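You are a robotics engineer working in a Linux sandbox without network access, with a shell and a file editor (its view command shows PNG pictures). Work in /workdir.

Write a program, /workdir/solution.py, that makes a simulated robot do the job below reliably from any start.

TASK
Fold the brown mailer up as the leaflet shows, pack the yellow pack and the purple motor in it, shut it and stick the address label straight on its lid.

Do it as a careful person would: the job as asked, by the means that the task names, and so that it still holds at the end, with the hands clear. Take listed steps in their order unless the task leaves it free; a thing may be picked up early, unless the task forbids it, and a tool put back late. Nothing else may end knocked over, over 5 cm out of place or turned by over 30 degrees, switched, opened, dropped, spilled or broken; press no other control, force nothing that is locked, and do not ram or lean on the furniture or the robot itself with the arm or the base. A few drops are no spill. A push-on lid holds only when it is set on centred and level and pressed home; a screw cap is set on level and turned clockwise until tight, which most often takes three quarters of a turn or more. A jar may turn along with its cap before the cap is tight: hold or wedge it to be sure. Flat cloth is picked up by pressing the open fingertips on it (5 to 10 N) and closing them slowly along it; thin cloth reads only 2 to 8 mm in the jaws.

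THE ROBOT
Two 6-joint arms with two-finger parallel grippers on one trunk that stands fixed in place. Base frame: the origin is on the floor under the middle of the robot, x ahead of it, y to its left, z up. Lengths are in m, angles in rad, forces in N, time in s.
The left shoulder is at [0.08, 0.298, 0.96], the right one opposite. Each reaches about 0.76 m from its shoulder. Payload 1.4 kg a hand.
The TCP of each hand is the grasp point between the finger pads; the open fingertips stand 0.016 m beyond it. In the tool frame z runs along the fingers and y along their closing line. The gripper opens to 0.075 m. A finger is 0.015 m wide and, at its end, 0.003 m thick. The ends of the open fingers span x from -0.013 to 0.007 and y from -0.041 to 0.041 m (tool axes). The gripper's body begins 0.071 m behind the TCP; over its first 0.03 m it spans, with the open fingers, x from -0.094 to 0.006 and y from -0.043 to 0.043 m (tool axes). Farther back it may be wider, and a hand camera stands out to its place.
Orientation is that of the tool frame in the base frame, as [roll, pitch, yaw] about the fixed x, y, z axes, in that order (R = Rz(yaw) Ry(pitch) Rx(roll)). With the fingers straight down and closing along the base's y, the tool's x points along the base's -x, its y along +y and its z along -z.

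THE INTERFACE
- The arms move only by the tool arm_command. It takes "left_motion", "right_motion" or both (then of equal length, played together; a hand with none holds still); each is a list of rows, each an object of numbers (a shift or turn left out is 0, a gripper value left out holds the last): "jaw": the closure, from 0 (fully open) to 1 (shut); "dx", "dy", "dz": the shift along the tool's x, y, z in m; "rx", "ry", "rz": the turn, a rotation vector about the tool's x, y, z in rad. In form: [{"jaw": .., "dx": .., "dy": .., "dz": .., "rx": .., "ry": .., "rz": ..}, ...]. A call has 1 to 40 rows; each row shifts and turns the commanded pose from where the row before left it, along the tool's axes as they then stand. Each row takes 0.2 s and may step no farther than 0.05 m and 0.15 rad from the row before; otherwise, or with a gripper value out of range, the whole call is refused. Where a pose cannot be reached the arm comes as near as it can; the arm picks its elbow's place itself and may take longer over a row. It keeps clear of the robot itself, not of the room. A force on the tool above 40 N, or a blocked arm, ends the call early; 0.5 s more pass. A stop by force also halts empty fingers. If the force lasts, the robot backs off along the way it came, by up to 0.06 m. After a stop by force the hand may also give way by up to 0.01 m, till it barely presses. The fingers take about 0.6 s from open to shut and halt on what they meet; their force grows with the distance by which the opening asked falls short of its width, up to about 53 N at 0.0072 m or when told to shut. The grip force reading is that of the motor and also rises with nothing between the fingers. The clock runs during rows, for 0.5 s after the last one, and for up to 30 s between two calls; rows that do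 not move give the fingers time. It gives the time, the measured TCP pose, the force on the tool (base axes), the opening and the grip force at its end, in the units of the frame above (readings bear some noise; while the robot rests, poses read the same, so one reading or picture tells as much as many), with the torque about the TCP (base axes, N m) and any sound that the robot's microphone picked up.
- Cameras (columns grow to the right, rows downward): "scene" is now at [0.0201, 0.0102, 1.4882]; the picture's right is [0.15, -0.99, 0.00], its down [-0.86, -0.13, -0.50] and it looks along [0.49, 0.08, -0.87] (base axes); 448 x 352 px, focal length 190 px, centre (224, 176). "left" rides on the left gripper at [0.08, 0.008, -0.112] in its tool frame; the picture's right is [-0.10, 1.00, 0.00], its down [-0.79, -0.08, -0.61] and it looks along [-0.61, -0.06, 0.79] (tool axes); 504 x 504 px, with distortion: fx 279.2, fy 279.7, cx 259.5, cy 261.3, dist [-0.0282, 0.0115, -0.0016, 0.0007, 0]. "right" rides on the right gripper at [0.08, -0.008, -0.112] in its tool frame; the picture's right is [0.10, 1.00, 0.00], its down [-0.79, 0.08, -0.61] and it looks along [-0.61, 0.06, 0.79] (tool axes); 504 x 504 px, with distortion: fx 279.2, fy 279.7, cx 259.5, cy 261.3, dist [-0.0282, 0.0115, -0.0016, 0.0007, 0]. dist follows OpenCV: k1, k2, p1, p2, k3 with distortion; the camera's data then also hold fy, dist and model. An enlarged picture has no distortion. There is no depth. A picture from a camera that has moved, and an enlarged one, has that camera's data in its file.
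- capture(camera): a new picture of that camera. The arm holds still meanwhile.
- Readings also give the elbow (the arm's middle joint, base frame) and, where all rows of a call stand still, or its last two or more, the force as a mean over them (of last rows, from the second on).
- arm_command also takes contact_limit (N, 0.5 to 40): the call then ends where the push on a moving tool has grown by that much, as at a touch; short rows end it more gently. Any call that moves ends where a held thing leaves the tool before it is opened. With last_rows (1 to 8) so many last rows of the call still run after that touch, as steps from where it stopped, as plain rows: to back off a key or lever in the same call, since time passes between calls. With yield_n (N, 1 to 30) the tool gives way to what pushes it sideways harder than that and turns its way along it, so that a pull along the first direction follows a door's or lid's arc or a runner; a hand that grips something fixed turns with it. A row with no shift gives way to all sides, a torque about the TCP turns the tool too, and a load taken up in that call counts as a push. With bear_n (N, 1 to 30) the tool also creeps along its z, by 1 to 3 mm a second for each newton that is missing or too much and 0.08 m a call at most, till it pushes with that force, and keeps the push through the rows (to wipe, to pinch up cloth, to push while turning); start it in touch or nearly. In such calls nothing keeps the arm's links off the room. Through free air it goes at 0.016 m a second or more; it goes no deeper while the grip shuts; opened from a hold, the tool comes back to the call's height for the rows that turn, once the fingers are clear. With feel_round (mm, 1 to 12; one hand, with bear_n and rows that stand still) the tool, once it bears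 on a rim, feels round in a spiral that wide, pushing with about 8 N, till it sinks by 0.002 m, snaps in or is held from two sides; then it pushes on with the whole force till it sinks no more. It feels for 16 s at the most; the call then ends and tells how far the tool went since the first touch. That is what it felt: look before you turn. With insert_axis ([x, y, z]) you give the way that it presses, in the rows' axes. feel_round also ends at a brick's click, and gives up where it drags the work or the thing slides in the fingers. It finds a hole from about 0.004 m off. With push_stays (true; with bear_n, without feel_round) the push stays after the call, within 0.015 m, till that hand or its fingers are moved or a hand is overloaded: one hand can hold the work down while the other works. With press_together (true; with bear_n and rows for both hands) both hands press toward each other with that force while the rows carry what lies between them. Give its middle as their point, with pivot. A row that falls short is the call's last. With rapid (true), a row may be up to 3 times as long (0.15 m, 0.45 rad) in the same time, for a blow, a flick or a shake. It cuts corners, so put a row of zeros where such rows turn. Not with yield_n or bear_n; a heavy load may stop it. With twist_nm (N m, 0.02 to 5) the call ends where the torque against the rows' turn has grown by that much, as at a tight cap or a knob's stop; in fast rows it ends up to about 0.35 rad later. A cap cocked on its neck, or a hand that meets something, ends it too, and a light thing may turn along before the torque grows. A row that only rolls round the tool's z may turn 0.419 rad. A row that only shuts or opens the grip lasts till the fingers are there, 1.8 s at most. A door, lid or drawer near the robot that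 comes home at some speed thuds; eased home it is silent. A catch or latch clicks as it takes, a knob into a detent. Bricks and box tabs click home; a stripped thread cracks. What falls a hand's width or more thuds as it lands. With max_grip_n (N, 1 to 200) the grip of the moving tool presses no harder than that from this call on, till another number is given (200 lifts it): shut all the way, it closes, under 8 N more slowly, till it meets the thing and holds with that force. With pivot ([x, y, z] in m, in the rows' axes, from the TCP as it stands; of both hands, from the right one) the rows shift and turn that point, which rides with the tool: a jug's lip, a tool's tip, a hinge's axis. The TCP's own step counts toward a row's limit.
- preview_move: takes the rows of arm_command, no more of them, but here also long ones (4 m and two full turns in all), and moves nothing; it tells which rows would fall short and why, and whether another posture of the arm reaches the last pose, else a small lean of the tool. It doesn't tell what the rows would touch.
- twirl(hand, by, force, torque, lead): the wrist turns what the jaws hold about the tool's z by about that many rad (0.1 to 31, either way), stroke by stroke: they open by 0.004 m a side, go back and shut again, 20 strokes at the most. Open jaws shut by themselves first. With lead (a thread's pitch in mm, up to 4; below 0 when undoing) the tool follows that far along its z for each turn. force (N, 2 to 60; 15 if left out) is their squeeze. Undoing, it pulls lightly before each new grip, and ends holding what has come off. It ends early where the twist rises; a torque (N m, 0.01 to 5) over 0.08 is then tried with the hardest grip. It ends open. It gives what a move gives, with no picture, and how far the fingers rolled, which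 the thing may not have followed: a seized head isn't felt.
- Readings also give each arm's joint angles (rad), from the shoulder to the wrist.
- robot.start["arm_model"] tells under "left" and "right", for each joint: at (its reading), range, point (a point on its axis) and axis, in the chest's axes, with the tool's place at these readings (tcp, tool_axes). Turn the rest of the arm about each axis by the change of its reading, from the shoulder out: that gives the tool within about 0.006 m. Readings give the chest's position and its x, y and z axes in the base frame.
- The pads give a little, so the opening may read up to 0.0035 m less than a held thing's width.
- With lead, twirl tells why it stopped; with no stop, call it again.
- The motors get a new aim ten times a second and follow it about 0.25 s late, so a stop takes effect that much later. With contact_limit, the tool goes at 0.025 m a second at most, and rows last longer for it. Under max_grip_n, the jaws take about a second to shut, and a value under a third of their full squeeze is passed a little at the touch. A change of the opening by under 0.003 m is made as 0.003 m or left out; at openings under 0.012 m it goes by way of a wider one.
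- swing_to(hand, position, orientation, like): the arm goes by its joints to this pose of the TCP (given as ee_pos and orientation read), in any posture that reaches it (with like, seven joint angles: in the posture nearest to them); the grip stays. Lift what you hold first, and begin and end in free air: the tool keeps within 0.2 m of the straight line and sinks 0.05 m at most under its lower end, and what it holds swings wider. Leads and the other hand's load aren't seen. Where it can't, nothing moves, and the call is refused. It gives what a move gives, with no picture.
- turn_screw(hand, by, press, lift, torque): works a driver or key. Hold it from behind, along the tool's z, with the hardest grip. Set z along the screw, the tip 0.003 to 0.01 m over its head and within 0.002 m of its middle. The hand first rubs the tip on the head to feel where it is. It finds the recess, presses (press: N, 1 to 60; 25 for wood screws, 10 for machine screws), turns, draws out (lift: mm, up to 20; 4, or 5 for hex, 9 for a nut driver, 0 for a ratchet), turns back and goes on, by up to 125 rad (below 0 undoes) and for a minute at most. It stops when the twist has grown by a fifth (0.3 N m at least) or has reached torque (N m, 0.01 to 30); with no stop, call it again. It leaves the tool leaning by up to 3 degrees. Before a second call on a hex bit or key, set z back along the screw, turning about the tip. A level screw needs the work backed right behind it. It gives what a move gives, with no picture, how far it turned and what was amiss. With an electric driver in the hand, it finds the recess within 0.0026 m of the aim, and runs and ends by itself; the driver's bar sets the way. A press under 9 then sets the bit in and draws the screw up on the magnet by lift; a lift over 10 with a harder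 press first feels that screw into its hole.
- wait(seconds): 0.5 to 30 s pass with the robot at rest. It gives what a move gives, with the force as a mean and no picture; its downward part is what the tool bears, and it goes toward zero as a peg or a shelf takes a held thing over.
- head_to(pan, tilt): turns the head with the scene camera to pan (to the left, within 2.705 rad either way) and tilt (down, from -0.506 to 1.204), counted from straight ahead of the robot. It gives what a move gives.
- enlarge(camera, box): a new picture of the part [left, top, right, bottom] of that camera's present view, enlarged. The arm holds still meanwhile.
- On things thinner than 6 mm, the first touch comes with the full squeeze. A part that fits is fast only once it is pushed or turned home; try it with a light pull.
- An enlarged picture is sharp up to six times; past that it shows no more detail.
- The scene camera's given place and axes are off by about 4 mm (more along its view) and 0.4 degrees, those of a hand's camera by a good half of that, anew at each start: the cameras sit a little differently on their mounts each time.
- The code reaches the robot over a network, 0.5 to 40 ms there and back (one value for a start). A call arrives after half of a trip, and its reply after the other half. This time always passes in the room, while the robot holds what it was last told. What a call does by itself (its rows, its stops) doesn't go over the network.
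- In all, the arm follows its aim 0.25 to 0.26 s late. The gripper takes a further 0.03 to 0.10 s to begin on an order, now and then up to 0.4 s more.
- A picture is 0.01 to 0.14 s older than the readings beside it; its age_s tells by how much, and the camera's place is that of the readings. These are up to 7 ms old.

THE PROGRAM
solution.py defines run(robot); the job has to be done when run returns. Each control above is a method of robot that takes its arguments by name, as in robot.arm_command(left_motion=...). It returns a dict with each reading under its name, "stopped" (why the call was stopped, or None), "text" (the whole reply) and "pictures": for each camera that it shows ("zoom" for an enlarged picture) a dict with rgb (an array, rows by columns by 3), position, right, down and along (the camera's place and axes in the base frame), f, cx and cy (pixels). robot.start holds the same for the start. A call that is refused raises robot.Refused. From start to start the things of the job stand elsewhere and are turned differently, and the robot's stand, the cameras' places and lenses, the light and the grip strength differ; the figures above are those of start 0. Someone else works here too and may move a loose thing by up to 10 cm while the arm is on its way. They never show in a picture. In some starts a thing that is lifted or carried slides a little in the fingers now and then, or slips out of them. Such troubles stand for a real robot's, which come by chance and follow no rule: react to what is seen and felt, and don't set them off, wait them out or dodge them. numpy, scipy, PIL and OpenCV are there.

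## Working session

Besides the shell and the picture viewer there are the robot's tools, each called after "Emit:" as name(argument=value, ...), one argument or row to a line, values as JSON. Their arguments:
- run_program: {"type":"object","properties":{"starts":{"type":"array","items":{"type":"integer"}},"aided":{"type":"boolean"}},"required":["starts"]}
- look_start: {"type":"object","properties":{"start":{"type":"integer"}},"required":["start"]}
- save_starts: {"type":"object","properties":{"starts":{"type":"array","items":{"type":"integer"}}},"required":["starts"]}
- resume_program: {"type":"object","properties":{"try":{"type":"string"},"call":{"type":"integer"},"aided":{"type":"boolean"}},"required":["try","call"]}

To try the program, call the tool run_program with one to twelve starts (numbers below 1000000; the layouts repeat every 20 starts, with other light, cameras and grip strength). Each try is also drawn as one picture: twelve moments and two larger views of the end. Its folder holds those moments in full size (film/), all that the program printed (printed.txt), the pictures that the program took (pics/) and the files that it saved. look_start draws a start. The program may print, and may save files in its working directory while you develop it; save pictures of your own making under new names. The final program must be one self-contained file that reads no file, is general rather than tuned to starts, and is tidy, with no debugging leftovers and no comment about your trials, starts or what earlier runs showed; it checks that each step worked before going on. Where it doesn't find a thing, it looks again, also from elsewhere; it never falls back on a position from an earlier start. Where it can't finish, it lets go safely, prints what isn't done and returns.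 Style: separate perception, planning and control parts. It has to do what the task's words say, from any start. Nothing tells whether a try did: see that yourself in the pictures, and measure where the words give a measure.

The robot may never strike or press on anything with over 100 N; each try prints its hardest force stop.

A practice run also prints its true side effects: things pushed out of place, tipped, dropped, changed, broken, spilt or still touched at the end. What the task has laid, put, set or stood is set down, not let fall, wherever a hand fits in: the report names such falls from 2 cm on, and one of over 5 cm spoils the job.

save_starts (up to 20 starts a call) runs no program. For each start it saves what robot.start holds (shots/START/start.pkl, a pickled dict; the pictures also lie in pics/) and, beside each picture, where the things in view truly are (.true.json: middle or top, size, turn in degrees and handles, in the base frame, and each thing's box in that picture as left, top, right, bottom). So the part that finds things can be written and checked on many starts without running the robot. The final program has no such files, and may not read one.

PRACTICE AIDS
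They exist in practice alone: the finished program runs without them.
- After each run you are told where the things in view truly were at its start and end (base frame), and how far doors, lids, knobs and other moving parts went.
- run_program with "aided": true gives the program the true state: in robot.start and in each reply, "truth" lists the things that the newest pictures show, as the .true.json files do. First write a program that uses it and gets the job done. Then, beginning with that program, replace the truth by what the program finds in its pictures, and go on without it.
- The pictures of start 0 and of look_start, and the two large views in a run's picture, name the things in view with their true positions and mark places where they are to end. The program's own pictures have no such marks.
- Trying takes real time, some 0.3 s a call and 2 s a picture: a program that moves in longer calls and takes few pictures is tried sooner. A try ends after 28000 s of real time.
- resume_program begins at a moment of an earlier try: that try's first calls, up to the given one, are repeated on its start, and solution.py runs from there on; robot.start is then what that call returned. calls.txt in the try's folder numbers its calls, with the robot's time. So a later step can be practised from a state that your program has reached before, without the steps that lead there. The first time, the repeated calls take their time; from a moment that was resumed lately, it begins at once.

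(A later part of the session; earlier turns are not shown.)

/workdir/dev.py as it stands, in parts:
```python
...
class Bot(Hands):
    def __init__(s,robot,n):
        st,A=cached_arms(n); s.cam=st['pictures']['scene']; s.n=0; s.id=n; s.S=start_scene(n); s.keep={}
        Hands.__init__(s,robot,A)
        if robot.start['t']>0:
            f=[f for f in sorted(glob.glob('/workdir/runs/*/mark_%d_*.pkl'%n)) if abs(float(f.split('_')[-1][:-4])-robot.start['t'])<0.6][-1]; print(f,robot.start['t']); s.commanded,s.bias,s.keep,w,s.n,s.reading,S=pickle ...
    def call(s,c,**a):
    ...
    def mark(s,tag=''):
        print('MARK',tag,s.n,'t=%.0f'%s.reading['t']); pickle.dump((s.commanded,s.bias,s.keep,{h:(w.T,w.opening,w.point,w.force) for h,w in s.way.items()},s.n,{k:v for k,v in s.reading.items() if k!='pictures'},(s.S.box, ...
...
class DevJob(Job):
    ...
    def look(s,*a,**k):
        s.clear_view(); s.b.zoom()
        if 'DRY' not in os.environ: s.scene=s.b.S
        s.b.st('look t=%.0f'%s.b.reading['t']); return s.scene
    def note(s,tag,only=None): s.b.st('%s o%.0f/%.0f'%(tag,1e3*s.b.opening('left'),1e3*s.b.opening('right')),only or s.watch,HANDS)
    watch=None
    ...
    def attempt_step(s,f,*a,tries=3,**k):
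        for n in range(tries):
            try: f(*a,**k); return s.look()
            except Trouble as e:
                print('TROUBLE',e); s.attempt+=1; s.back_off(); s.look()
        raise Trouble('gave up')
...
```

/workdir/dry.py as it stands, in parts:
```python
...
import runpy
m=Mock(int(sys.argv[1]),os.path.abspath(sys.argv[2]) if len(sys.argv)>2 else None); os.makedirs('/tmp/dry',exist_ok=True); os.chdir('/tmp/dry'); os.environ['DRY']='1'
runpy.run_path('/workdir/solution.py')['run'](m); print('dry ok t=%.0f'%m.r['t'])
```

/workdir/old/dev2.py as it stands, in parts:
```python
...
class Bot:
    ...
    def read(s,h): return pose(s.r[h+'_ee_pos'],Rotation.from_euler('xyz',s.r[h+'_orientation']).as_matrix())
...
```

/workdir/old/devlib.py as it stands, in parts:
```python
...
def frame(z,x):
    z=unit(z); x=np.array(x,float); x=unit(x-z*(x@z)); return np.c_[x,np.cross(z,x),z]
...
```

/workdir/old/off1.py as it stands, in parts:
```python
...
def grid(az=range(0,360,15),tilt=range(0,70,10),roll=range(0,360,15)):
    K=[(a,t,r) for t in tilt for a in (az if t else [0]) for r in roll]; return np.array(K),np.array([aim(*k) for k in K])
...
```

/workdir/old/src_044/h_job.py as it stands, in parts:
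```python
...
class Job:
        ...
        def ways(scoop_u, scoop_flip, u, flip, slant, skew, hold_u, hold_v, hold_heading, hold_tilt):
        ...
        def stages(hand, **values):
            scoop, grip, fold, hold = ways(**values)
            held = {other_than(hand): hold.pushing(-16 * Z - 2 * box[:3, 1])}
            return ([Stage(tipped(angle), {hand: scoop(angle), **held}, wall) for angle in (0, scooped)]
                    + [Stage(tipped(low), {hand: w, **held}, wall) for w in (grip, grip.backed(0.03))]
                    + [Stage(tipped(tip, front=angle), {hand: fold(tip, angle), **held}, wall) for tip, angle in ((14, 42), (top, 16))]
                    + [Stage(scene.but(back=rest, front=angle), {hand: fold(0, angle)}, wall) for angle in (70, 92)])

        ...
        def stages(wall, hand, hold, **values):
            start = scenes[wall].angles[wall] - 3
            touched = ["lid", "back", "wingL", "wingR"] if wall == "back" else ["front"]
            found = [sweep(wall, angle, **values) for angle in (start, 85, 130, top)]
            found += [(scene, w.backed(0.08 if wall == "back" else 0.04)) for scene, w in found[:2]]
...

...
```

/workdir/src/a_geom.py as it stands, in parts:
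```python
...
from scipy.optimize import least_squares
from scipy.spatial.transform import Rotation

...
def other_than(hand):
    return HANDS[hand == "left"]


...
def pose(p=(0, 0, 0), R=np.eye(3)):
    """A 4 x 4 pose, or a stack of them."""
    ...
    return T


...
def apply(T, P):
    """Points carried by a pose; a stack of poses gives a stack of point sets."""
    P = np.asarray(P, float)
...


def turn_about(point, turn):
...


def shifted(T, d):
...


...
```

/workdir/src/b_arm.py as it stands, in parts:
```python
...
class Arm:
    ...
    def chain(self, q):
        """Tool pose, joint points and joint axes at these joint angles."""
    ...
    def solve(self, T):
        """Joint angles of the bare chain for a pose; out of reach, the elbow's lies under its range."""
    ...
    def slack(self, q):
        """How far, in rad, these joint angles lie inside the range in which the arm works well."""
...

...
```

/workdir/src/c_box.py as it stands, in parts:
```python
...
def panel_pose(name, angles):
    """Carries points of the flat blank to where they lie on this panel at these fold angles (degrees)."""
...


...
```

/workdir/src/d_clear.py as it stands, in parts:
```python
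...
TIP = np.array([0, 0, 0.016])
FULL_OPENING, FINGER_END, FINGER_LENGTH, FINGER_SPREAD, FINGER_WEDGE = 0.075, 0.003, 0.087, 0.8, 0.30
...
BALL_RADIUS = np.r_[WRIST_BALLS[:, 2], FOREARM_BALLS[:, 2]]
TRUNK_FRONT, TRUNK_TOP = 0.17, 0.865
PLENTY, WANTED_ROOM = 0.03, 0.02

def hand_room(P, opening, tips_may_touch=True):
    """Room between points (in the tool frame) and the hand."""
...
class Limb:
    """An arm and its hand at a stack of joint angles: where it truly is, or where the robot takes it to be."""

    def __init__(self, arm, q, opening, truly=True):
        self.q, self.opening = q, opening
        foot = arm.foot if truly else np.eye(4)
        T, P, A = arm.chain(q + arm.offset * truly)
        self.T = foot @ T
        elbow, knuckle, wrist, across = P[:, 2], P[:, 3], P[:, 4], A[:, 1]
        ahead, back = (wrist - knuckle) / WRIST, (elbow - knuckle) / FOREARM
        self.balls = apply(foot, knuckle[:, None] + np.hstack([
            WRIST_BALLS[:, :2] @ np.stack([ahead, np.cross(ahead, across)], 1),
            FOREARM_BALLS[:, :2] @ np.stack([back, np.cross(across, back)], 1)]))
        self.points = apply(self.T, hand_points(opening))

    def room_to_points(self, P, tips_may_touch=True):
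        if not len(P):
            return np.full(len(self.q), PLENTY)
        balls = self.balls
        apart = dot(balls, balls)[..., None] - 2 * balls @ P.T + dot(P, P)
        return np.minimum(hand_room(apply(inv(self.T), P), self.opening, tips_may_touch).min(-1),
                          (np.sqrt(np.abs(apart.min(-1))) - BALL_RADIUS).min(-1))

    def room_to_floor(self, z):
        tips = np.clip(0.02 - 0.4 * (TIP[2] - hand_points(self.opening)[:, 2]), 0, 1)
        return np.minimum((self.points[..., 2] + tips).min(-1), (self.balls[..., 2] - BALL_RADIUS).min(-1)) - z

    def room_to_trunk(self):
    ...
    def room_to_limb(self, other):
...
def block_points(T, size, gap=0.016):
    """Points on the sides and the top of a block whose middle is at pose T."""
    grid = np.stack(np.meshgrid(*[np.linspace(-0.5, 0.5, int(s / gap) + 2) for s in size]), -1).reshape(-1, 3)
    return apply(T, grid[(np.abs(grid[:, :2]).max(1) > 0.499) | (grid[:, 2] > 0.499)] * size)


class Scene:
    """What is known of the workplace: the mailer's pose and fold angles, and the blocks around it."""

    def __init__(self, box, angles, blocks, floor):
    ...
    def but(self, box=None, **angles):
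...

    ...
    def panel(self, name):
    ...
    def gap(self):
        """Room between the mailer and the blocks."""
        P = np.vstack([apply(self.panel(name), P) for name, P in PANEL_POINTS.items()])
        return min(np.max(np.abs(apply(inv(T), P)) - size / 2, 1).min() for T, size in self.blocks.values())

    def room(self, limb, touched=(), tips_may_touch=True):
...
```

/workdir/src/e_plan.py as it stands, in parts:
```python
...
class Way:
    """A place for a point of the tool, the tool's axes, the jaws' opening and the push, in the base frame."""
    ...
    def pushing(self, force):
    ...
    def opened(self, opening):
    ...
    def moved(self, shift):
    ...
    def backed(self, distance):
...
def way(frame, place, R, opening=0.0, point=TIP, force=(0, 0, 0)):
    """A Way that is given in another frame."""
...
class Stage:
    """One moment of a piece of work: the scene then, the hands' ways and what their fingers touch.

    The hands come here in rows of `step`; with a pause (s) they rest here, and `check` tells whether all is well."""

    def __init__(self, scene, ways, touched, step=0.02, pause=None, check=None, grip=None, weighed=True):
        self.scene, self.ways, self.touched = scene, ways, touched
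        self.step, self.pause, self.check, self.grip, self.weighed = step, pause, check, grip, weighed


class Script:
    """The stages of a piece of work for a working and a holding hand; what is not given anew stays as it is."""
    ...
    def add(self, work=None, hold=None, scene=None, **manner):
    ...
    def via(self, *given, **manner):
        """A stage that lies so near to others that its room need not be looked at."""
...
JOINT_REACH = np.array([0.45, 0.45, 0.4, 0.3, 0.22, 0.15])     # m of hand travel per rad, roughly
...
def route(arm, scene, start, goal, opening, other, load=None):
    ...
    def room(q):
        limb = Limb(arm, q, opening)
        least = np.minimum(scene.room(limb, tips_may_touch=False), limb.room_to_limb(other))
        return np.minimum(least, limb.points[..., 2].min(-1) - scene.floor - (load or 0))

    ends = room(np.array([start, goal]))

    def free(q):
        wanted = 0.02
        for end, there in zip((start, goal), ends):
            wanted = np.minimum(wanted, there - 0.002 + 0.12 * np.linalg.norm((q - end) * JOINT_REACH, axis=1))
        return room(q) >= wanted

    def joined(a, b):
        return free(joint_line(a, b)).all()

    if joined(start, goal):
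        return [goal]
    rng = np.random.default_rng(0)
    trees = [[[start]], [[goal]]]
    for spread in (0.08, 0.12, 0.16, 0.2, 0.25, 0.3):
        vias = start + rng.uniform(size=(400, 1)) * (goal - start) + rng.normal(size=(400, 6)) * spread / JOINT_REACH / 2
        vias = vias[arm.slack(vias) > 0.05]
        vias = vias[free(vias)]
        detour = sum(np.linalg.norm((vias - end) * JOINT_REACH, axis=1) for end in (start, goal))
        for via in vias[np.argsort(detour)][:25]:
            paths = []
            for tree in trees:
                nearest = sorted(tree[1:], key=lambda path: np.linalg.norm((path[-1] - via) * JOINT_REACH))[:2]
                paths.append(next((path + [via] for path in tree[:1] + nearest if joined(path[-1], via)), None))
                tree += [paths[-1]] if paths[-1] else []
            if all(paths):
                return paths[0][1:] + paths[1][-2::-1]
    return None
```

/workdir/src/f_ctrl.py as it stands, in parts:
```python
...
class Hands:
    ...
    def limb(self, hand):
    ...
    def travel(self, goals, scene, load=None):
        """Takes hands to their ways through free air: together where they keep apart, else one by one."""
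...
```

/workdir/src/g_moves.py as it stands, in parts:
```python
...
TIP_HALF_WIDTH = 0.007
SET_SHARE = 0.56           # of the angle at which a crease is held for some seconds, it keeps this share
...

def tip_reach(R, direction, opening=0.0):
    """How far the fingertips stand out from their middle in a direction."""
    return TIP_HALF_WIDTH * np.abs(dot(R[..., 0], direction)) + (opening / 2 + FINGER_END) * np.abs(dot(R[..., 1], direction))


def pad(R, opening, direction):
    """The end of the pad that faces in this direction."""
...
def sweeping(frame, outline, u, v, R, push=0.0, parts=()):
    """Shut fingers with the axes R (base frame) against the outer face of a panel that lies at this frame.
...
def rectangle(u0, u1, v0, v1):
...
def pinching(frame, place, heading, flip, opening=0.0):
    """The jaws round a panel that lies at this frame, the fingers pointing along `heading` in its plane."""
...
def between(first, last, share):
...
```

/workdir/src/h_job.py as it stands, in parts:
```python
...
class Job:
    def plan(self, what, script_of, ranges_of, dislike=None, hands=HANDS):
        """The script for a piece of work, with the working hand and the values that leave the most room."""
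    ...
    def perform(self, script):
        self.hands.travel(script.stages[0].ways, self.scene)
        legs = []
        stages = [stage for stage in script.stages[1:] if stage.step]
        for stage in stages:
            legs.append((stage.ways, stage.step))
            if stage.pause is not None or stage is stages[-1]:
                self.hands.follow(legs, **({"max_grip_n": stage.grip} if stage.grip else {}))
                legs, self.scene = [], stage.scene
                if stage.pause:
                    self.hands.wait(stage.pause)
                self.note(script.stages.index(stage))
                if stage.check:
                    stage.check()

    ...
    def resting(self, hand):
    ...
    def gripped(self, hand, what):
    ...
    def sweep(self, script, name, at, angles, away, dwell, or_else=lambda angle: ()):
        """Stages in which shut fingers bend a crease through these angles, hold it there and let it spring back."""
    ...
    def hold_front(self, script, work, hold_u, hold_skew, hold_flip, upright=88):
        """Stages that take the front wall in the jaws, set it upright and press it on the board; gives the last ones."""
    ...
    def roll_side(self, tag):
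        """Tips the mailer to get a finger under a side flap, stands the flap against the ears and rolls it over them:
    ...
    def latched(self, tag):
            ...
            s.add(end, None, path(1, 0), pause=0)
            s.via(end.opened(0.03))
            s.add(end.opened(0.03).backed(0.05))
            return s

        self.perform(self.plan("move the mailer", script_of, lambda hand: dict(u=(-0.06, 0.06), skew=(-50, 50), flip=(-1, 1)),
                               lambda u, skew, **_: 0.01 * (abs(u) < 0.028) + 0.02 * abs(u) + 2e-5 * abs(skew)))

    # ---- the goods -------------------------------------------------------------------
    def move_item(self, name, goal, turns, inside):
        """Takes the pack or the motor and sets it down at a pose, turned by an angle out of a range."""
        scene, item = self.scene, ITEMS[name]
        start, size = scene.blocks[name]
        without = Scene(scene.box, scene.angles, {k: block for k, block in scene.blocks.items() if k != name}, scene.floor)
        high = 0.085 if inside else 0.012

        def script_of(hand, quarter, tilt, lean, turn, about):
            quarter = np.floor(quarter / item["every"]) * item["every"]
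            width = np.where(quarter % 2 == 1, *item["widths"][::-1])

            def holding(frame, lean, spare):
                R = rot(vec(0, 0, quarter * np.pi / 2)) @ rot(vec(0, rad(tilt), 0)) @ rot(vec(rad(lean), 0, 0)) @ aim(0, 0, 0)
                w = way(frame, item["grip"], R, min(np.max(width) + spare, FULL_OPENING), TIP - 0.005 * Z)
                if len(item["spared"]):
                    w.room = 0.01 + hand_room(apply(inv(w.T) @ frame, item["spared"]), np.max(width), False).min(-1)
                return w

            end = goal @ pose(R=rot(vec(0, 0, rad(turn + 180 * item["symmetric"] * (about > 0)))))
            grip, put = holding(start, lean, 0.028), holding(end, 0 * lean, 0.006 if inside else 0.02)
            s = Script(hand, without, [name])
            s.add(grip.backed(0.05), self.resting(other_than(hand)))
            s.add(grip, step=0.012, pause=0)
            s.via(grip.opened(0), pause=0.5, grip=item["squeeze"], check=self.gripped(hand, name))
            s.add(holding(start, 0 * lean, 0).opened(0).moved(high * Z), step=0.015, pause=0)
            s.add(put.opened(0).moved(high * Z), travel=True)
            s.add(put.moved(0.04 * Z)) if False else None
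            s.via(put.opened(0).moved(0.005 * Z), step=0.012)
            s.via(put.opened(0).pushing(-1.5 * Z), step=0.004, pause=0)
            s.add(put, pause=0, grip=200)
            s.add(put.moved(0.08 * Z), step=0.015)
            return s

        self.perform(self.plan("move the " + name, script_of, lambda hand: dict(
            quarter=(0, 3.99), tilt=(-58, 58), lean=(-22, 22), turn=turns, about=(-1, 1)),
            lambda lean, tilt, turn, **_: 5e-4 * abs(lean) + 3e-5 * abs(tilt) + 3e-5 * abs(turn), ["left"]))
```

```bash
cd /workdir && python3 - <<'E'
s=open('src/d_clear.py').read()
s=s.replace('''    """An arm and its hand at a stack of joint angles: where it truly is, or where the robot takes it to be."""

    def __init__(self, arm, q, opening, truly=True):
        self.q, self.opening = q, opening
''','''    """An arm and its hand at a stack of joint angles: where it truly is, or where the robot takes it to be.

    The load is a block in the tool frame."""

    def __init__(self, arm, q, opening, truly=True, load=None):
        self.q, self.opening, self.load = q, opening, load
''')
s=s.replace('''        return np.minimum(hand_room(apply(inv(self.T), P), self.opening, tips_may_touch).min(-1),
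                          (np.sqrt(np.abs(apart.min(-1))) - BALL_RADIUS).min(-1))
''','''        room = np.minimum(hand_room(apply(inv(self.T), P), self.opening, tips_may_touch).min(-1),
                          (np.sqrt(np.abs(apart.min(-1))) - BALL_RADIUS).min(-1))
        return np.minimum(room, block_room(self.T @ self.load[0], self.load[1], P)) if self.load else room
''')
s=s.replace('''        return np.minimum((self.points[..., 2] + tips).min(-1), (self.balls[..., 2] - BALL_RADIUS).min(-1)) - z
''','''        low = np.minimum((self.points[..., 2] + tips).min(-1), (self.balls[..., 2] - BALL_RADIUS).min(-1))
        return (np.minimum(low, apply(self.T, block_points(*self.load, 1))[..., 2].min(-1)) if self.load else low) - z
''')
s=s.replace('''    return apply(T, grid[(np.abs(grid[:, :2]).max(1) > 0.499) | (grid[:, 2] > 0.499)] * size)
''','''    return apply(T, grid[(np.abs(grid[:, :2]).max(1) > 0.499) | (grid[:, 2] > 0.499)] * size)


def block_room(T, size, P):
    return (np.abs(apply(inv(T), P)) - size / 2).max(-1).min(-1)
''')
s=s.replace('''        return min(np.max(np.abs(apply(inv(T), P)) - size / 2, 1).min() for T, size in self.blocks.values())
''','''        return min(block_room(*block, P) for block in self.blocks.values())

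    def placed(self, name, T):
        """The scene with a block at another pose, or without it."""
        blocks = {**self.blocks, name: (T, SIZES[name])}
        return Scene(self.box, self.angles, {k: block for k, block in blocks.items() if block[0] is not None}, self.floor)
''')
s=s.replace('''PLENTY, WANTED_ROOM''','''SIZES = {"yellow": np.array([0.056, 0.04, 0.026]), "purple": np.array([0.072, 0.066, 0.036]),
         "feeder": np.array([0.142, 0.12, 0.076])}
PLENTY, WANTED_ROOM''',1)
open('src/d_clear.py','w').write(s)
s=open('src/e_plan.py').read()
s=s.replace('''        limb = Limb(arm, q, opening)
        least = np.minimum(scene.room(limb, tips_may_touch=False), limb.room_to_limb(other))
        return np.minimum(least, limb.points[..., 2].min(-1) - scene.floor - (load or 0))
''','''        limb = Limb(arm, q, opening, load=load)
        least = np.minimum(scene.room(limb, tips_may_touch=False), limb.room_to_limb(other))
        return np.minimum(least, limb.points[..., 2].min(-1) - scene.floor)
''')
s=s.replace('''    The hands come here in rows of `step`; with a pause (s) they rest here, and `check` tells whether all is well."""

    def __init__(self, scene, ways, touched, step=0.02, pause=None, check=None, grip=None, weighed=True):
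        self.scene, self.ways, self.touched = scene, ways, touched
''','''    The hands come here in rows of `step`, or with a load by a free route; with a pause (s) they rest here, and
    `check` tells whether all is well."""

    def __init__(self, scene, ways, touched, step=0.02, pause=None, check=None, grip=None, weighed=True, load=None):
        self.scene, self.ways, self.touched, self.load = scene, ways, touched, load
''')
open('src/e_plan.py','w').write(s)
s=open('src/h_job.py').read()
s=s.replace('''            legs.append((stage.ways, stage.step))
            if stage.pause is not None or stage is stages[-1]:
''','''            if stage.load:
                self.hands.travel({script.hand: stage.ways[script.hand]}, stage.scene, stage.load)
            legs.append((stage.ways, stage.step))
            if stage.pause is not None or stage is stages[-1]:
''')
s=s[:s.index("    # ---- the goods")]
s+='''    # ---- the goods -------------------------------------------------------------------
    def move_item(self, name, goal, turns, inside):
        """Takes the pack or the motor and sets it down at a pose, turned by an angle out of a range."""
        scene, item = self.scene, ITEMS[name]
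        start = scene.blocks[name][0]

        def script_of(hand, quarter, tilt, lean, turn, about):
            quarter = np.floor(quarter / item["every"]) * item["every"]
            width = np.max(item["widths"][np.int32(quarter) % 2])

            def holding(frame, lean, spare):
                R = rot(vec(0, 0, quarter * np.pi / 2)) @ rot(vec(0, rad(tilt), 0)) @ rot(vec(rad(lean), 0, 0)) @ aim(0, 0, 0)
                w = way(frame, item["grip"], R, min(width + spare, FULL_OPENING), TIP - 0.005 * Z)
                w.room = 0.012 + hand_room(apply(inv(w.T) @ frame, item["spared"]), width, False).min(-1)
                return w

            end = goal @ pose(R=rot(vec(0, 0, rad(turn + item["alike"] * (about > 0)))))
            grip, held, put = holding(start, lean, 0.028), holding(start, 0 * lean, 0), holding(end, 0 * lean, 0.006)
            s = Script(hand, scene.placed(name, None))
            s.add(grip.backed(0.05), self.resting(other_than(hand)))
            s.add(grip, step=0.012, pause=0)
            s.via(grip.opened(0), pause=0.5, grip=item["squeeze"], check=self.gripped(hand, name))
            s.via(held.opened(0).moved(0.02 * Z), step=0.008, pause=0)
            s.via(put.opened(0).moved((0.085 if inside else 0.02) * Z), load=(inv(held.T) @ start, SIZES[name]), pause=0)
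            s.via(put.opened(0).moved(0.005 * Z), step=0.012)
            s.via(put.opened(0).pushing(-1.5 * Z), step=0.004, pause=0)
            s.add(put, pause=0, grip=200)
            s.add(put.moved(0.08 * Z), None, scene.placed(name, end if end.ndim == 2 else None), step=0.015)
            return s

        self.perform(self.plan("move the " + name, script_of, lambda hand: dict(
            quarter=(0, 3.99), tilt=(-58, 58), lean=(-22, 22), turn=turns, about=(-1, 1)),
            lambda lean, tilt, turn, **_: 5e-4 * abs(lean) + 3e-5 * abs(tilt) + 3e-5 * abs(turn), ["left"]))

    def pack(self, name):
        u, v, yaw = ITEMS[name]["seat"]
        self.move_item(name, self.scene.box @ pose([u, v, (CARD + SIZES[name][2]) / 2], rot(Z * rad(yaw))), ITEMS[name]["turns"], True)

    # ---- the lid ---------------------------------------------------------------------
    def fold_tuck(self, top=125):
        """Takes the tuck flap in the jaws and turns it over about its crease, bearing down on the upright lid."""
        scene = self.scene
        start = scene.angles["tuck"]

        def script_of(hand, u, slant, flip, reach):
            def at(angle, load=0.0):
                then = scene.but(tuck=angle)
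                w = pinching(then.panel("tuck"), vec(side * u, 0.216 + reach, 0), -90 - side * slant, flip)
                hinge = apply(inv(w.T) @ then.panel("tuck"), np.array([0, 0.21, 0]))
                return Way(w.T, 0, hinge, -load * then.panel("lid")[:3, 1]), None, then
            side, s = -self.arms[hand].side, Script(hand, scene, ["tuck"])
            grip = at(start)[0].opened(0.03)
            s.add(grip.backed(0.04), self.resting(other_than(hand)))
            s.add(grip, pause=0)
            s.via(grip.opened(0), pause=0.5, check=self.gripped(hand, "tuck flap"))
            for angle in np.linspace(start, top, 6):
                s.add(*at(angle, 4))
            s.stages[-1].pause = 8
            s.via(*at(SET_SHARE * top, 1))
            done = at(SET_SHARE * top)[0].opened(0.03)
            s.via(done)
            s.add(done.backed(0.05))
            return s

        self.perform(self.plan("fold the tuck flap", script_of, lambda hand: dict(
            u=(0.02, 0.05), slant=(20, 90), flip=(-1, 1), reach=(0.025, 0.038))))

    def fold_wing(self, tag, top=166):
        """Pushes a wing over until it lies on the lid, so that it springs back to a little past square."""
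        scene, name, side = self.scene, "wing" + tag, 1 if tag == "R" else -1
        angles = np.linspace(scene.angles[name] - 10, top, 8)
        parts = [part * (side, 1) for part in (rectangle(0.102, 0.128, 0.135, 0.175), rectangle(0.05, 0.092, 0.1165, 0.216))]

        def script_of(hand, v, heading, tilt, roll, last_heading, last_tilt, last_roll, turn_at, **hold):
            def at(angle, load=0.0):
                stance = between((heading, tilt, roll), (last_heading, last_tilt, last_roll), np.clip(0.5 + (angle - turn_at) / 130, 0, 1))
                then = scene.but(lid=scene.angles["lid"] + 8 * load * cos(angle), **{name: angle})
                return sweeping(then.panel(name), OUTLINES[name], side * 0.113, v, scene.box[:3, :3] @ aim(*stance), load * 3, parts)
            s = Script(hand, scene, [name])
            release = self.hold_front(s, at(angles[0]).backed(0.06), **hold, upright=scene.angles["front"])
            self.sweep(s, name, at, angles, 0.07, 8)
            for w in release:
                s.via(None, w)
            return s

        self.perform(self.plan("fold the " + name, script_of, lambda hand: dict(
            **self.HOLD_FRONT, **self.stance(hand, tilt=(0, 70)), **self.stance(hand, "last_", (0, 75)), turn_at=(50, 110), v=(0.15, 0.165)),
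            lambda v, heading, roll, last_heading, last_roll, tilt, last_tilt, **_:
            0.1 * (v - 0.15) + 1e-5 * (abs(heading - last_heading) + abs(roll - last_roll) + tilt + last_tilt), [HANDS[side > 0]]))

    def shut_lid(self, bent=114):
        """Sets the open jaws astride the tuck's crease: one finger keeps the tuck bent while the other brings the lid
        down, until the tuck is inside the front wall."""
        scene = self.scene
        start, rest = scene.angles["lid"], scene.angles["tuck"]

        def script_of(hand, u, across, flip, first_lean, last_lean):
            def tool(lid):
                lean = between([first_lean], [last_lean], np.interp(lid, [0, 62], [0, 1]))[0]
                return rot(vec(rad(lean), 0, 0)) @ aim(0, across, 90 + 90 * np.sign(flip)), lean

            def astride(lid, tuck, load=1.0):
                (R, lean), then = tool(lid), scene.but(lid=lid, tuck=tuck)
                on_tuck, under = panel_pose("tuck", then.angles), panel_pose("lid", then.angles)
                tip = apply(on_tuck, vec(0, 0.256, -CARD / 2))
                reach = (apply(inv(under), tip)[2] + CARD / 2) / -dot(vec(0, cos(lean), sin(lean)), under[:3, 2])
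                opening = np.clip(np.mean(reach), 0.03, FULL_OPENING) if tuck > 95 else 0.06
                point = pad(R, opening, Y) + vec(TIP_HALF_WIDTH * np.sign(-R[..., 2, 0]), 0, 0) * np.minimum(abs(across) / 8, 1)[..., None]
                return way(scene.box, tip + vec(u, 0, 0), R, opening, point, -load * 4 * Z), None, then

            def pressing(lid, v, force):
                (R, _), then = tool(lid), scene.but(lid=lid, tuck=100)
                point = pad(R, FULL_OPENING, -Y) + vec(TIP_HALF_WIDTH * np.sign(-R[..., 2, 0]), 0, 0) * np.minimum(abs(across) / 8, 1)[..., None]
                return way(scene.box, apply(panel_pose("lid", then.angles), vec(u, v, -CARD / 2)), R, FULL_OPENING, point, -force * Z), None, then

            s = Script(hand, scene, ["tuck", "lid", "wingL", "wingR", "front"])
            s.add(astride(start, rest - 10, 0)[0].moved(0.03 * Z), self.resting(other_than(hand)))
            s.add(*astride(start, rest, 0), step=0.01)
            s.add(*astride(start + 8, 100), step=0.01)
            for lid in (20, 32, 44, 54, 63):
                s.add(*astride(lid, bent), step=0.008)
            s.add(*pressing(68, 0.17, 3), step=0.008)
            s.add(*pressing(80, 0.185, 4), step=0.008)
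            s.add(*pressing(90, 0.195, 10), step=0.008, pause=2)
            s.via(pressing(90, 0.195, 0)[0])
            s.via(pressing(90, 0.195, 0)[0].moved(0.07 * Z), None, scene.but(lid=90, tuck=90))
            return s

        self.perform(self.plan("shut the lid", script_of, lambda hand: dict(
            u=(-0.025, 0.025), across=(-35, 35), flip=(-1, 1), first_lean=(-15, 15), last_lean=(12, 18)),
            lambda u, across, first_lean, **_: 0.1 * abs(u) + 1e-4 * abs(across) + 1e-4 * first_lean + 0.002))
'''
open('src/h_job.py','w').write(s)
s=open('src/g_moves.py').read()
s=s.replace('''

def tip_reach(''','''
# Of each item: where it is gripped, its widths there, the quarter turns between grips, the squeeze, points that the
# fingers keep off, the turn after which it looks the same, and its place in the mailer (u, v, yaw) with the play in yaw.
ITEMS = {"yellow": dict(grip=(0, 0, 0.004), widths=np.array([0.04, 0.056]), every=1, squeeze=9, spared=[(0, 0, -0.1)],
                        alike=180, seat=(0.034, 0.004, 90), turns=(0, 0)),
         "purple": dict(grip=(0.019, 0, -0.007), widths=np.array([0.026, 0.026]), every=2, squeeze=30, alike=0,
                        spared=[(0.006, y, z) for y in (-0.014, 0.014) for z in (-0.01, 0.002)] + [(-0.026, 0, 0.018)],
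                        seat=(-0.022, 0.004, 0), turns=(-22, 22))}


def tip_reach(''',1)
open('src/g_moves.py','w').write(s)
E
cat > solution.py <<'E'
exec(open('/workdir/dev.py').read())
def run(robot):
    j=DevJob(robot,3)
    for t in 'LR':
        j.watch='back front outer%s top%s inner%s'%(t,t,t)
        j.roll_side(t); j.attempt_step(j.seat_side,t,tries=1)
        j.attempt_step(j.carry,pose([0.42,0.095 if t=='L' else 0.0,0.7505],rot(Z*rad(-88))),tries=1); j.b.mark()
    j.watch='back'
    for n in ('yellow','purple'): j.attempt_step(j.pack,n,tries=1); print(np.round(inv(j.scene.box)@j.scene.blocks[n][0],3)[:3].tolist())
    j.b.mark(); j.slow=True; j.watch='lid tuck wing*'
    j.attempt_step(j.fold_tuck,tries=1); j.b.mark()
    for t in 'LR': j.attempt_step(j.fold_wing,t,tries=1)
    j.b.mark()
    j.attempt_step(j.shut_lid,tries=1); j.b.mark()
E
python3 dry.py 3 runs/062_start3/mark_3_31*.pkl 2>&1| cut -c1-250
```

```text
/workdir/runs/062_start3/mark_3_319.00.pkl 319.0
plan roll the side wall left v=0.000154 lean=30.5 first_lean=11.8 first_across=56 across=31.7 hold_u=0.0461 hold_skew=34.5 hold_flip=-0.983 room 11 cost 6 8.9s
plan seat the side wall left v=0 tilt=6.23 flip=0.771 room 18 cost 1 1.0s
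plan move the mailer left u=0.028 skew=-0.0227 flip=0.639 room 19 cost 1 5.9s
MARK  156 t=367
plan roll the side wall right v=-0.0002 lean=29.8 first_lean=1.32 first_across=45.1 across=37.7 hold_u=0.0488 hold_skew=-25.3 hold_flip=0.77 room 7 cost 15 9.4s
plan seat the side wall right v=0 tilt=5.24 flip=-1 room 18 cost 1 1.1s
plan move the mailer right u=0.028 skew=0.0348 flip=-0.58 room 19 cost 1 6.4s
MARK  189 t=415
Traceback (most recent call last):
  File "/workdir/dry.py", line 30, in <module>
    runpy.run_path('/workdir/solution.py')['run'](m); print('dry ok t=%.0f'%m.r['t'])
    ~~~~~~~~~~~~~~~~~~~~~~~~~~~~~~~~~~~~~~~~~~~~~^^^
  File "/workdir/solution.py", line 9, in run
    for n in ('yellow','purple'): j.attempt_step(j.pack,n,tries=1); print(np.round(inv(j.scene.box)@j.scene.blocks[n][0],3)[:3].tolist())
                                  ~~~~~~~~~~~~~~^^^^^^^^^^^^^^^^^^
  File "<string>", line 95, in attempt_step
  File "/workdir/src/h_job.py", line 443, in pack
    self.move_item(name, self.scene.box @ pose([u, v, (CARD + SIZES[name][2]) / 2], rot(Z * rad(yaw))), ITEMS[name]["turns"], True)
    ~~~~~~~~~~~~~~^^^^^^^^^^^^^^^^^^^^^^^^^^^^^^^^^^^^^^^^^^^^^^^^^^^^^^^^^^^^^^^^^^^^^^^^^^^^^^^^^^^^^^^^^^^^^^^^^^^^^^^^^^^^^^^^^
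  File "/workdir/src/h_job.py", line 411, in move_item
    start = scene.blocks[name][0]
            ~~~~~~~~~~~~^^^^^^
KeyError: 'yellow'
```

```bash
cd /workdir && sed -i 's/"yellow":/"pack":/; s/"purple":/"motor":/' src/g_moves.py src/d_clear.py && sed -i "s/('yellow','purple')/('pack','motor')/" solution.py && python3 - <<'E'
s=open('src/h_job.py').read()
s=s.replace('''            quarter = np.floor(quarter / item["every"]) * item["every"]
''','''            every = 2 if inside else item["every"]
            quarter = np.floor(quarter / every) * every
''')
open('src/h_job.py','w').write(s)
E
python3 dry.py 3 runs/062_start3/mark_3_31*.pkl 2>&1| cut -c1-250 | tail -n +9
```

```text
MARK  189 t=415
NO PLAN move the pack left quarter=2.28 tilt=31.9 lean=-2.03e-05 turn=0 about=-0.612 -0.005
TROUBLE no room to move the pack
Traceback (most recent call last):
  File "/workdir/dry.py", line 30, in <module>
    runpy.run_path('/workdir/solution.py')['run'](m); print('dry ok t=%.0f'%m.r['t'])
    ~~~~~~~~~~~~~~~~~~~~~~~~~~~~~~~~~~~~~~~~~~~~~^^^
  File "/workdir/solution.py", line 9, in run
    for n in ('pack','motor'): j.attempt_step(j.pack,n,tries=1); print(np.round(inv(j.scene.box)@j.scene.blocks[n][0],3)[:3].tolist())
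                               ~~~~~~~~~~~~~~^^^^^^^^^^^^^^^^^^
  File "<string>", line 98, in attempt_step
<run_path>.Trouble: gave up
```

```bash
cd /workdir && WHY=1 python3 dry.py 3 runs/062_start3/mark_3_31*.pkl 2>&1| cut -c1-250 | sed -n '/NO PLAN/,$p' | head
```

```text
NO PLAN move the pack left quarter=2.28 tilt=31.9 lean=-2.03e-05 turn=0 about=-0.612 -0.005
    0 l sl0.83/0.83 all42 fl70 tr252 motor147 | r sl0.20/0.20 all42 fl194 tr134 wingR160 q[-0.1  0.   1.9  1.1  1.6 -0.1] arms 499/491
    1 l sl0.85/0.85 all28 fl28 tr271 motor97 | r sl0.20/0.20 all42 fl194 tr134 wingR160 q[-0.1  0.   1.9  1.1  1.6 -0.1] arms 497/476
    7 l sl0.86/0.86 all-5 fl31 tr87 topR-2 | r sl0.20/0.20 all42 fl194 tr134 wingR160 q[-0.1  0.   1.9  1.1  1.6 -0.1] arms 151/151
    8 l sl0.82/0.82 all19 fl111 tr103 tuck19 | r sl0.20/0.20 all42 fl194 tr134 wingR160 q[-0.1  0.   1.9  1.1  1.6 -0.1] arms 150/146
TROUBLE no room to move the pack
Traceback (most recent call last):
  File "/workdir/dry.py", line 30, in <module>
    runpy.run_path('/workdir/solution.py')['run'](m); print('dry ok t=%.0f'%m.r['t'])
    ~~~~~~~~~~~~~~~~~~~~~~~~~~~~~~~~~~~~~~~~~~~~~^^^
```

```bash
cd /workdir && python3 - <<'E'
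s=open('src/h_job.py').read()
s=s.replace('''            s.add(put, pause=0, grip=200)
            s.add(put.moved(0.08 * Z), None, scene.placed(name, end if end.ndim == 2 else None), step=0.015)
''','''            s.add(put, pause=0, grip=200)
            if inside and name == "pack":
                tips, u, v = apply(put.T, TIP), scene.box[:3, 0], scene.box[:3, 1]
                put = Way(turn_about(tips, -v * rad(15)) @ put.T, width + 0.01).moved(0.022 * u + 0.002 * Z)
                s.add(put, step=0.006)
            s.add(put.moved(0.08 * Z), step=0.015)
''')
open('src/h_job.py','w').write(s)
s=open('src/g_moves.py').read()
s=s.replace("seat=(0.034, 0.004, 90)","seat=(0.02, 0.004, 90)").replace("seat=(-0.022, 0.004, 0)","seat=(-0.024, 0.004, 0)")
open('src/g_moves.py','w').write(s)
E
cat > /tmp/d2.py <<'E'
E
sed -i 's/for t in .LR.:$/for t in "LR":/' solution.py; WHY=1 python3 dry.py 3 runs/062_start3/mark_3_31*.pkl 2>&1| cut -c1-210 | sed -n '/move the pack/,$p' | sed 's/| r sl0.20.*//' | head -90
```

```text
plan move the pack left quarter=2.08 tilt=31.4 lean=-5.16e-06 turn=0 about=-0.836 room 3 cost 16 2.5s
    0 l sl0.84/0.84 all42 fl70 tr253 motor146 
    1 l sl0.85/0.85 all28 fl28 tr272 motor96 
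    7 l sl0.87/0.87 all9 fl31 tr87 topR9 
    8 l sl0.85/0.85 all3 fl25 tr87 topR3 
    9 l sl0.69/0.69 all17 fl105 tr101 tuck17 
TROUBLE no free route for the left hand
Traceback (most recent call last):
  File "/workdir/dry.py", line 30, in <module>
    runpy.run_path('/workdir/solution.py')['run'](m); print('dry ok t=%.0f'%m.r['t'])
    ~~~~~~~~~~~~~~~~~~~~~~~~~~~~~~~~~~~~~~~~~~~~~^^^
  File "/workdir/solution.py", line 9, in run
    for n in ('pack','motor'): j.attempt_step(j.pack,n,tries=1); print(np.round(inv(j.scene.box)@j.scene.blocks[n][0],3)[:3].tolist())
                               ~~~~~~~~~~~~~~^^^^^^^^^^^^^^^^^^
  File "<string>", line 98, in attempt_step
<run_path>.Trouble: gave up
```

```bash
cd /workdir && python3 - <<'E'
s=open('src/e_plan.py').read()
s=s[:s.index("    if joined(start, goal):\n        return [goal]")]+'''    if joined(start, goal):
        return [goal]
    rng, nodes, known = np.random.default_rng(0), np.array([start, goal]), {}
    for spread in (0.04, 0.07, 0.11, 0.16):
        vias = start + rng.uniform(-0.2, 1.2, (400, 1)).clip(0, 1) * (goal - start)
        T = arm.chain(vias)[0]
        back, up = rng.uniform(-1, 2, (2, 400, 1)).clip(0) * spread
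        vias = arm.solve(shifted(T, up * Z - back * T[:, :3, 2])) + rng.normal(size=(400, 6)) * rng.uniform(size=(400, 1)) * spread / JOINT_REACH
        vias = vias[arm.slack(vias) > 0.05]
        nodes = np.vstack([nodes, vias[free(vias, 0.006)] if len(vias) else vias])
        length = cdist(nodes * JOINT_REACH, nodes * JOINT_REACH)
        graph = np.where(length <= np.sort(length, 1)[:, [min(12, len(nodes) - 1)]], length, 0)
        for _ in range(40):
            for edge in [edge for edge, fine in known.items() if not fine]:
                graph[edge] = graph[edge[::-1]] = 0
            before, path = dijkstra(graph, False, 1, True)[1], [0]
            while path[-1] not in (1, -9999):
                path.append(before[path[-1]])
            if path[-1] != 1:
                break
            edges = list(zip(path, path[1:]))
            known.update({edge: joined(*nodes[list(edge)]) for edge in edges if edge not in known})
            if all(known[edge] for edge in edges):
                kept = [0]
                while kept[-1] < len(path) - 1:
                    kept.append(next(k for k in range(len(path) - 1, 0, -1)
                                     if k == kept[-1] + 1 or joined(nodes[path[kept[-1]]], nodes[path[k]])))
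                return [nodes[path[k]] for k in kept[1:]]
    return None
'''
s=s.replace("    def free(q):\n","    def free(q, spare=0.0):\n").replace("return room(q) >= wanted","return room(q) >= wanted + spare")
open('src/e_plan.py','w').write(s)
s=open('src/a_geom.py').read()
s=s.replace("from scipy.spatial.transform","from scipy.sparse.csgraph import dijkstra\nfrom scipy.spatial.distance import cdist\nfrom scipy.spatial.transform")
open('src/a_geom.py','w').write(s)
E
cat >> dev.py <<'E'
_route=route
def route(*a,**k):
    t=time.time(); r=_route(*a,**k)
    if time.time()-t>1 or r is None: print('route',a[0].hand,r and len(r),'%.1fs'%(time.time()-t))
    return r
E
WHY=1 python3 dry.py 3 runs/062_start3/mark_3_31*.pkl > /tmp/o.txt 2>&1; grep "^route\|GUARD" /tmp/o.txt; cut -c1-210 /tmp/o.txt | sed -n '/move the motor/,$p' | sed 's/| [rl] sl0.2.*q\[.*//' | head -90
```

```text
(no output)
```

```bash
cd /workdir && grep -v "^    " /tmp/o.txt | cut -c1-200 | tail -12
```

```text
plan seat the side wall left v=0 tilt=6.23 flip=0.771 room 18 cost 1 0.8s
plan move the mailer left u=0.028 skew=-0.0227 flip=0.639 room 19 cost 1 6.3s
MARK  156 t=367
plan roll the side wall right v=-0.0002 lean=29.8 first_lean=1.32 first_across=45.1 across=37.7 hold_u=0.0488 hold_skew=-25.3 hold_flip=0.77 room 7 cost 15 9.8s
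plan seat the side wall right v=0 tilt=5.24 flip=-1 room 18 cost 1 1.2s
plan move the mailer right u=0.028 skew=0.0348 flip=-0.58 room 19 cost 1 6.7s
MARK  189 t=415
plan move the pack left quarter=2.08 tilt=31.4 lean=-5.16e-06 turn=0 about=-0.836 room 3 cost 16 3.0s
Traceback (most recent call last):
  File "/workdir/dry.py", line 30, in <module>
  File "/workdir/solution.py", line 9, in run
KeyError: 'pack'
```

```bash
cd /workdir && python3 - <<'E'
s=open('src/h_job.py').read()
s=s.replace("""            s.add(put.moved(0.08 * Z), step=0.015)
""","""            s.add(put.moved(0.08 * Z), step=0.015)
            s.via(scene=scene.placed(name, goal @ pose(0.018 * (inside and name == "pack") * -Y)))
""")
open('src/h_job.py','w').write(s)
s=open('src/e_plan.py').read()
open('src/e_plan.py','w').write(s)
s=open('dev.py').read()
s=s.replace("        if 'DRY' not in os.environ: s.scene=s.b.S\n","        if 'DRY' not in os.environ: s.scene=s.b.S\n        else: s.b.S=s.scene\n")
s=s.replace("sorted(glob.glob('/workdir/runs/*/mark_%d_*.pkl'%n))","sorted(glob.glob('/workdir/runs/*/mark_%d_*.pkl'%n))+([os.environ['MARK']] if 'MARK' in os.environ else [])")
open('dev.py','w').write(s)
s=open('dry.py').read()
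s=s.replace("os.makedirs('/tmp/dry'","os.environ.update({'MARK':os.path.abspath(sys.argv[2])} if len(sys.argv)>2 else {}); os.makedirs('/tmp/dry'")
open('dry.py','w').write(s)
E
cat > solution.py <<'E'
exec(open('/workdir/dev.py').read())
def run(robot):
    j=DevJob(robot,3)
    for t in "LR":
        if j.latched(t): continue
        j.watch='back front outer%s top%s inner%s'%(t,t,t)
        j.roll_side(t); j.attempt_step(j.seat_side,t,tries=1)
        j.attempt_step(j.carry,pose([0.42,0.095 if t=='L' else 0.0,0.7505],rot(Z*rad(-88))),tries=1); j.b.mark()
    j.watch='back'
    for n in ('pack','motor'):
        if np.linalg.norm((inv(j.scene.box)@j.scene.blocks[n][0])[:2,3])>0.07:
            j.attempt_step(j.pack,n,tries=1); print(np.round(inv(j.scene.box)@j.scene.blocks[n][0],3)[:3].tolist()); j.b.mark()
    j.slow=True; j.watch='lid tuck wing*'
    if j.scene.angles['tuck']<40: j.attempt_step(j.fold_tuck,tries=1); j.b.mark()
    for t in 'LR':
        if j.scene.angles['wing'+t]<85: j.attempt_step(j.fold_wing,t,tries=1); j.b.mark()
    j.attempt_step(j.shut_lid,tries=1); j.b.mark()
E
WHY=1 python3 dry.py 3 runs/062_start3/mark_3_31*.pkl > /tmp/o.txt 2>&1; grep "^route\|GUARD" /tmp/o.txt; cut -c1-210 /tmp/o.txt | sed -n '/move the motor/,$p' | sed 's/| [rl] sl0.2.*q\[.*//' | head -90
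```

```text
plan move the motor left quarter=2.15 tilt=-3.17 lean=3.29 turn=-2.27 about=0.87 room 9 cost 7 1.9s
    0 l sl0.16/0.16 all42 fl72 tr340 wingL56 q[0.1 1.2 0.7 1.2 1.5 1.2] 
    1 l sl0.24/0.24 all22 fl22 tr336 wingL41 
    7 l sl0.42/0.42 all9 fl27 tr199 lid9 
    8 l sl0.22/0.22 all12 fl107 tr208 tuck12 
TROUBLE the left hand cannot reach
Traceback (most recent call last):
  File "/workdir/dry.py", line 30, in <module>
    runpy.run_path('/workdir/solution.py')['run'](m); print('dry ok t=%.0f'%m.r['t'])
    ~~~~~~~~~~~~~~~~~~~~~~~~~~~~~~~~~~~~~~~~~~~~~^^^
  File "/workdir/solution.py", line 12, in run
    j.attempt_step(j.pack,n,tries=1); print(np.round(inv(j.scene.box)@j.scene.blocks[n][0],3)[:3].tolist()); j.b.mark()
    ~~~~~~~~~~~~~~^^^^^^^^^^^^^^^^^^
  File "<string>", line 99, in attempt_step
<run_path>.Trouble: gave up
```

```bash
cd /workdir && sed -i 's/            s.via(held.opened(0).moved(0.02 \* Z), step=0.008, pause=0)/            s.add(held.opened(0).moved(0.02 * Z), step=0.008, pause=0)/' src/h_job.py && ls /tmp/dry/mark_3_4* && M=$(ls -t /tmp/dry/mark_3_4* | head -1) && WHY=1 python3 dry.py 3 $M > /tmp/o.txt 2>&1; grep "^route\|GUARD" /tmp/o.txt; cut -c1-210 /tmp/o.txt | sed 's/| [rl] sl0.2.*q\[.*//' | head -90
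```

```text
/tmp/dry/mark_3_414.60.pkl
/tmp/dry/mark_3_415.00.pkl
/tmp/dry/mark_3_415.20.pkl
/tmp/dry/mark_3_427.10.pkl
/tmp/dry/mark_3_434.40.pkl
/tmp/dry/mark_3_435.00.pkl
/tmp/dry/mark_3_45.80.pkl
/tmp/dry/mark_3_46.90.pkl
/tmp/dry/mark_3_478.50.pkl
/tmp/dry/mark_3_48.40.pkl
/tmp/dry/mark_3_434.40.pkl 434.40000000000003
plan move the motor left quarter=2.9 tilt=0.11 lean=2.52 turn=-14.7 about=-0.311 room 4 cost 19 2.7s
    0 l sl0.17/0.17 all42 fl73 tr338 wingL51 q[0.1 1.1 0.7 1.2 1.6 1.3] 
    1 l sl0.25/0.25 all23 fl23 tr335 wingL39 
    3 l sl0.03/0.03 all42 fl44 tr341 wingL46 q[0.1 1.3 0.6 1.3 1.6 1.3] 
    7 l sl0.60/0.60 all4 fl27 tr177 tuck4 
    8 l sl0.36/0.36 all13 fl107 tr188 tuck13 
[[1.0, 0.0, 0.0, -0.024], [0.0, 1.0, 0.0, 0.004], [0.0, 0.0, 1.0, 0.019]]
MARK  213 t=457
NO PLAN fold the tuck flap left u=0.0237 slant=89.4 flip=-1 reach=0.0301 -0.010281314110653014
    0 l sl-0.12/-0.12 all43 fl96 tr209 wingL43 q[ 0.1  0.6  2.1 -1.1  0.2  0. ] 
    1 l sl-0.03/-0.03 all3 fl96 tr211 wingL3 q[ 0.2  0.6  2.  -1.1  0.3  0. ] 
    3 l sl-0.03/-0.03 all3 fl96 tr204 wingL3 q[ 0.2  0.6  2.  -1.   0.3  0. ] 
    4 l sl-0.00/-0.01 all10 fl94 tr172 wingL10 q[ 0.2  0.6  2.2 -1.1  0.3 -0.4] 
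    5 l sl0.02/0.02 all13 fl103 tr139 tuck13 q[ 0.3  0.6  2.3 -1.3  0.3 -0.8] 
    6 l sl0.04/0.03 all13 fl124 tr111 tuck13 q[ 0.3  0.7  2.4 -1.4  0.3 -1.2] 
    7 l sl-0.10/-0.01 all13 fl102 tr97 tuck13 q[ 0.3  0.8  2.4 -1.5  0.3 -1.6] 
    8 l sl-0.18/-0.09 all-2 fl61 tr104 wingL-2 q[ 0.3  1.   2.3 -1.6  0.3 -2.1] 
    11 l sl-0.11/-0.11 all33 fl119 tr119 wingL33 q[ 0.1  0.6  2.4 -1.5  0.2 -1.2] 
TROUBLE no room to fold the tuck flap
Traceback (most recent call last):
  File "/workdir/dry.py", line 30, in <module>
    runpy.run_path('/workdir/solution.py')['run'](m); print('dry ok t=%.0f'%m.r['t'])
    ~~~~~~~~~~~~~~~~~~~~~~~~~~~~~~~~~~~~~~~~~~~~~^^^
  File "/workdir/solution.py", line 14, in run
    if j.scene.angles['tuck']<40: j.attempt_step(j.fold_tuck,tries=1); j.b.mark()
                                  ~~~~~~~~~~~~~~^^^^^^^^^^^^^^^^^^^^^
  File "<string>", line 99, in attempt_step
<run_path>.Trouble: gave up
```

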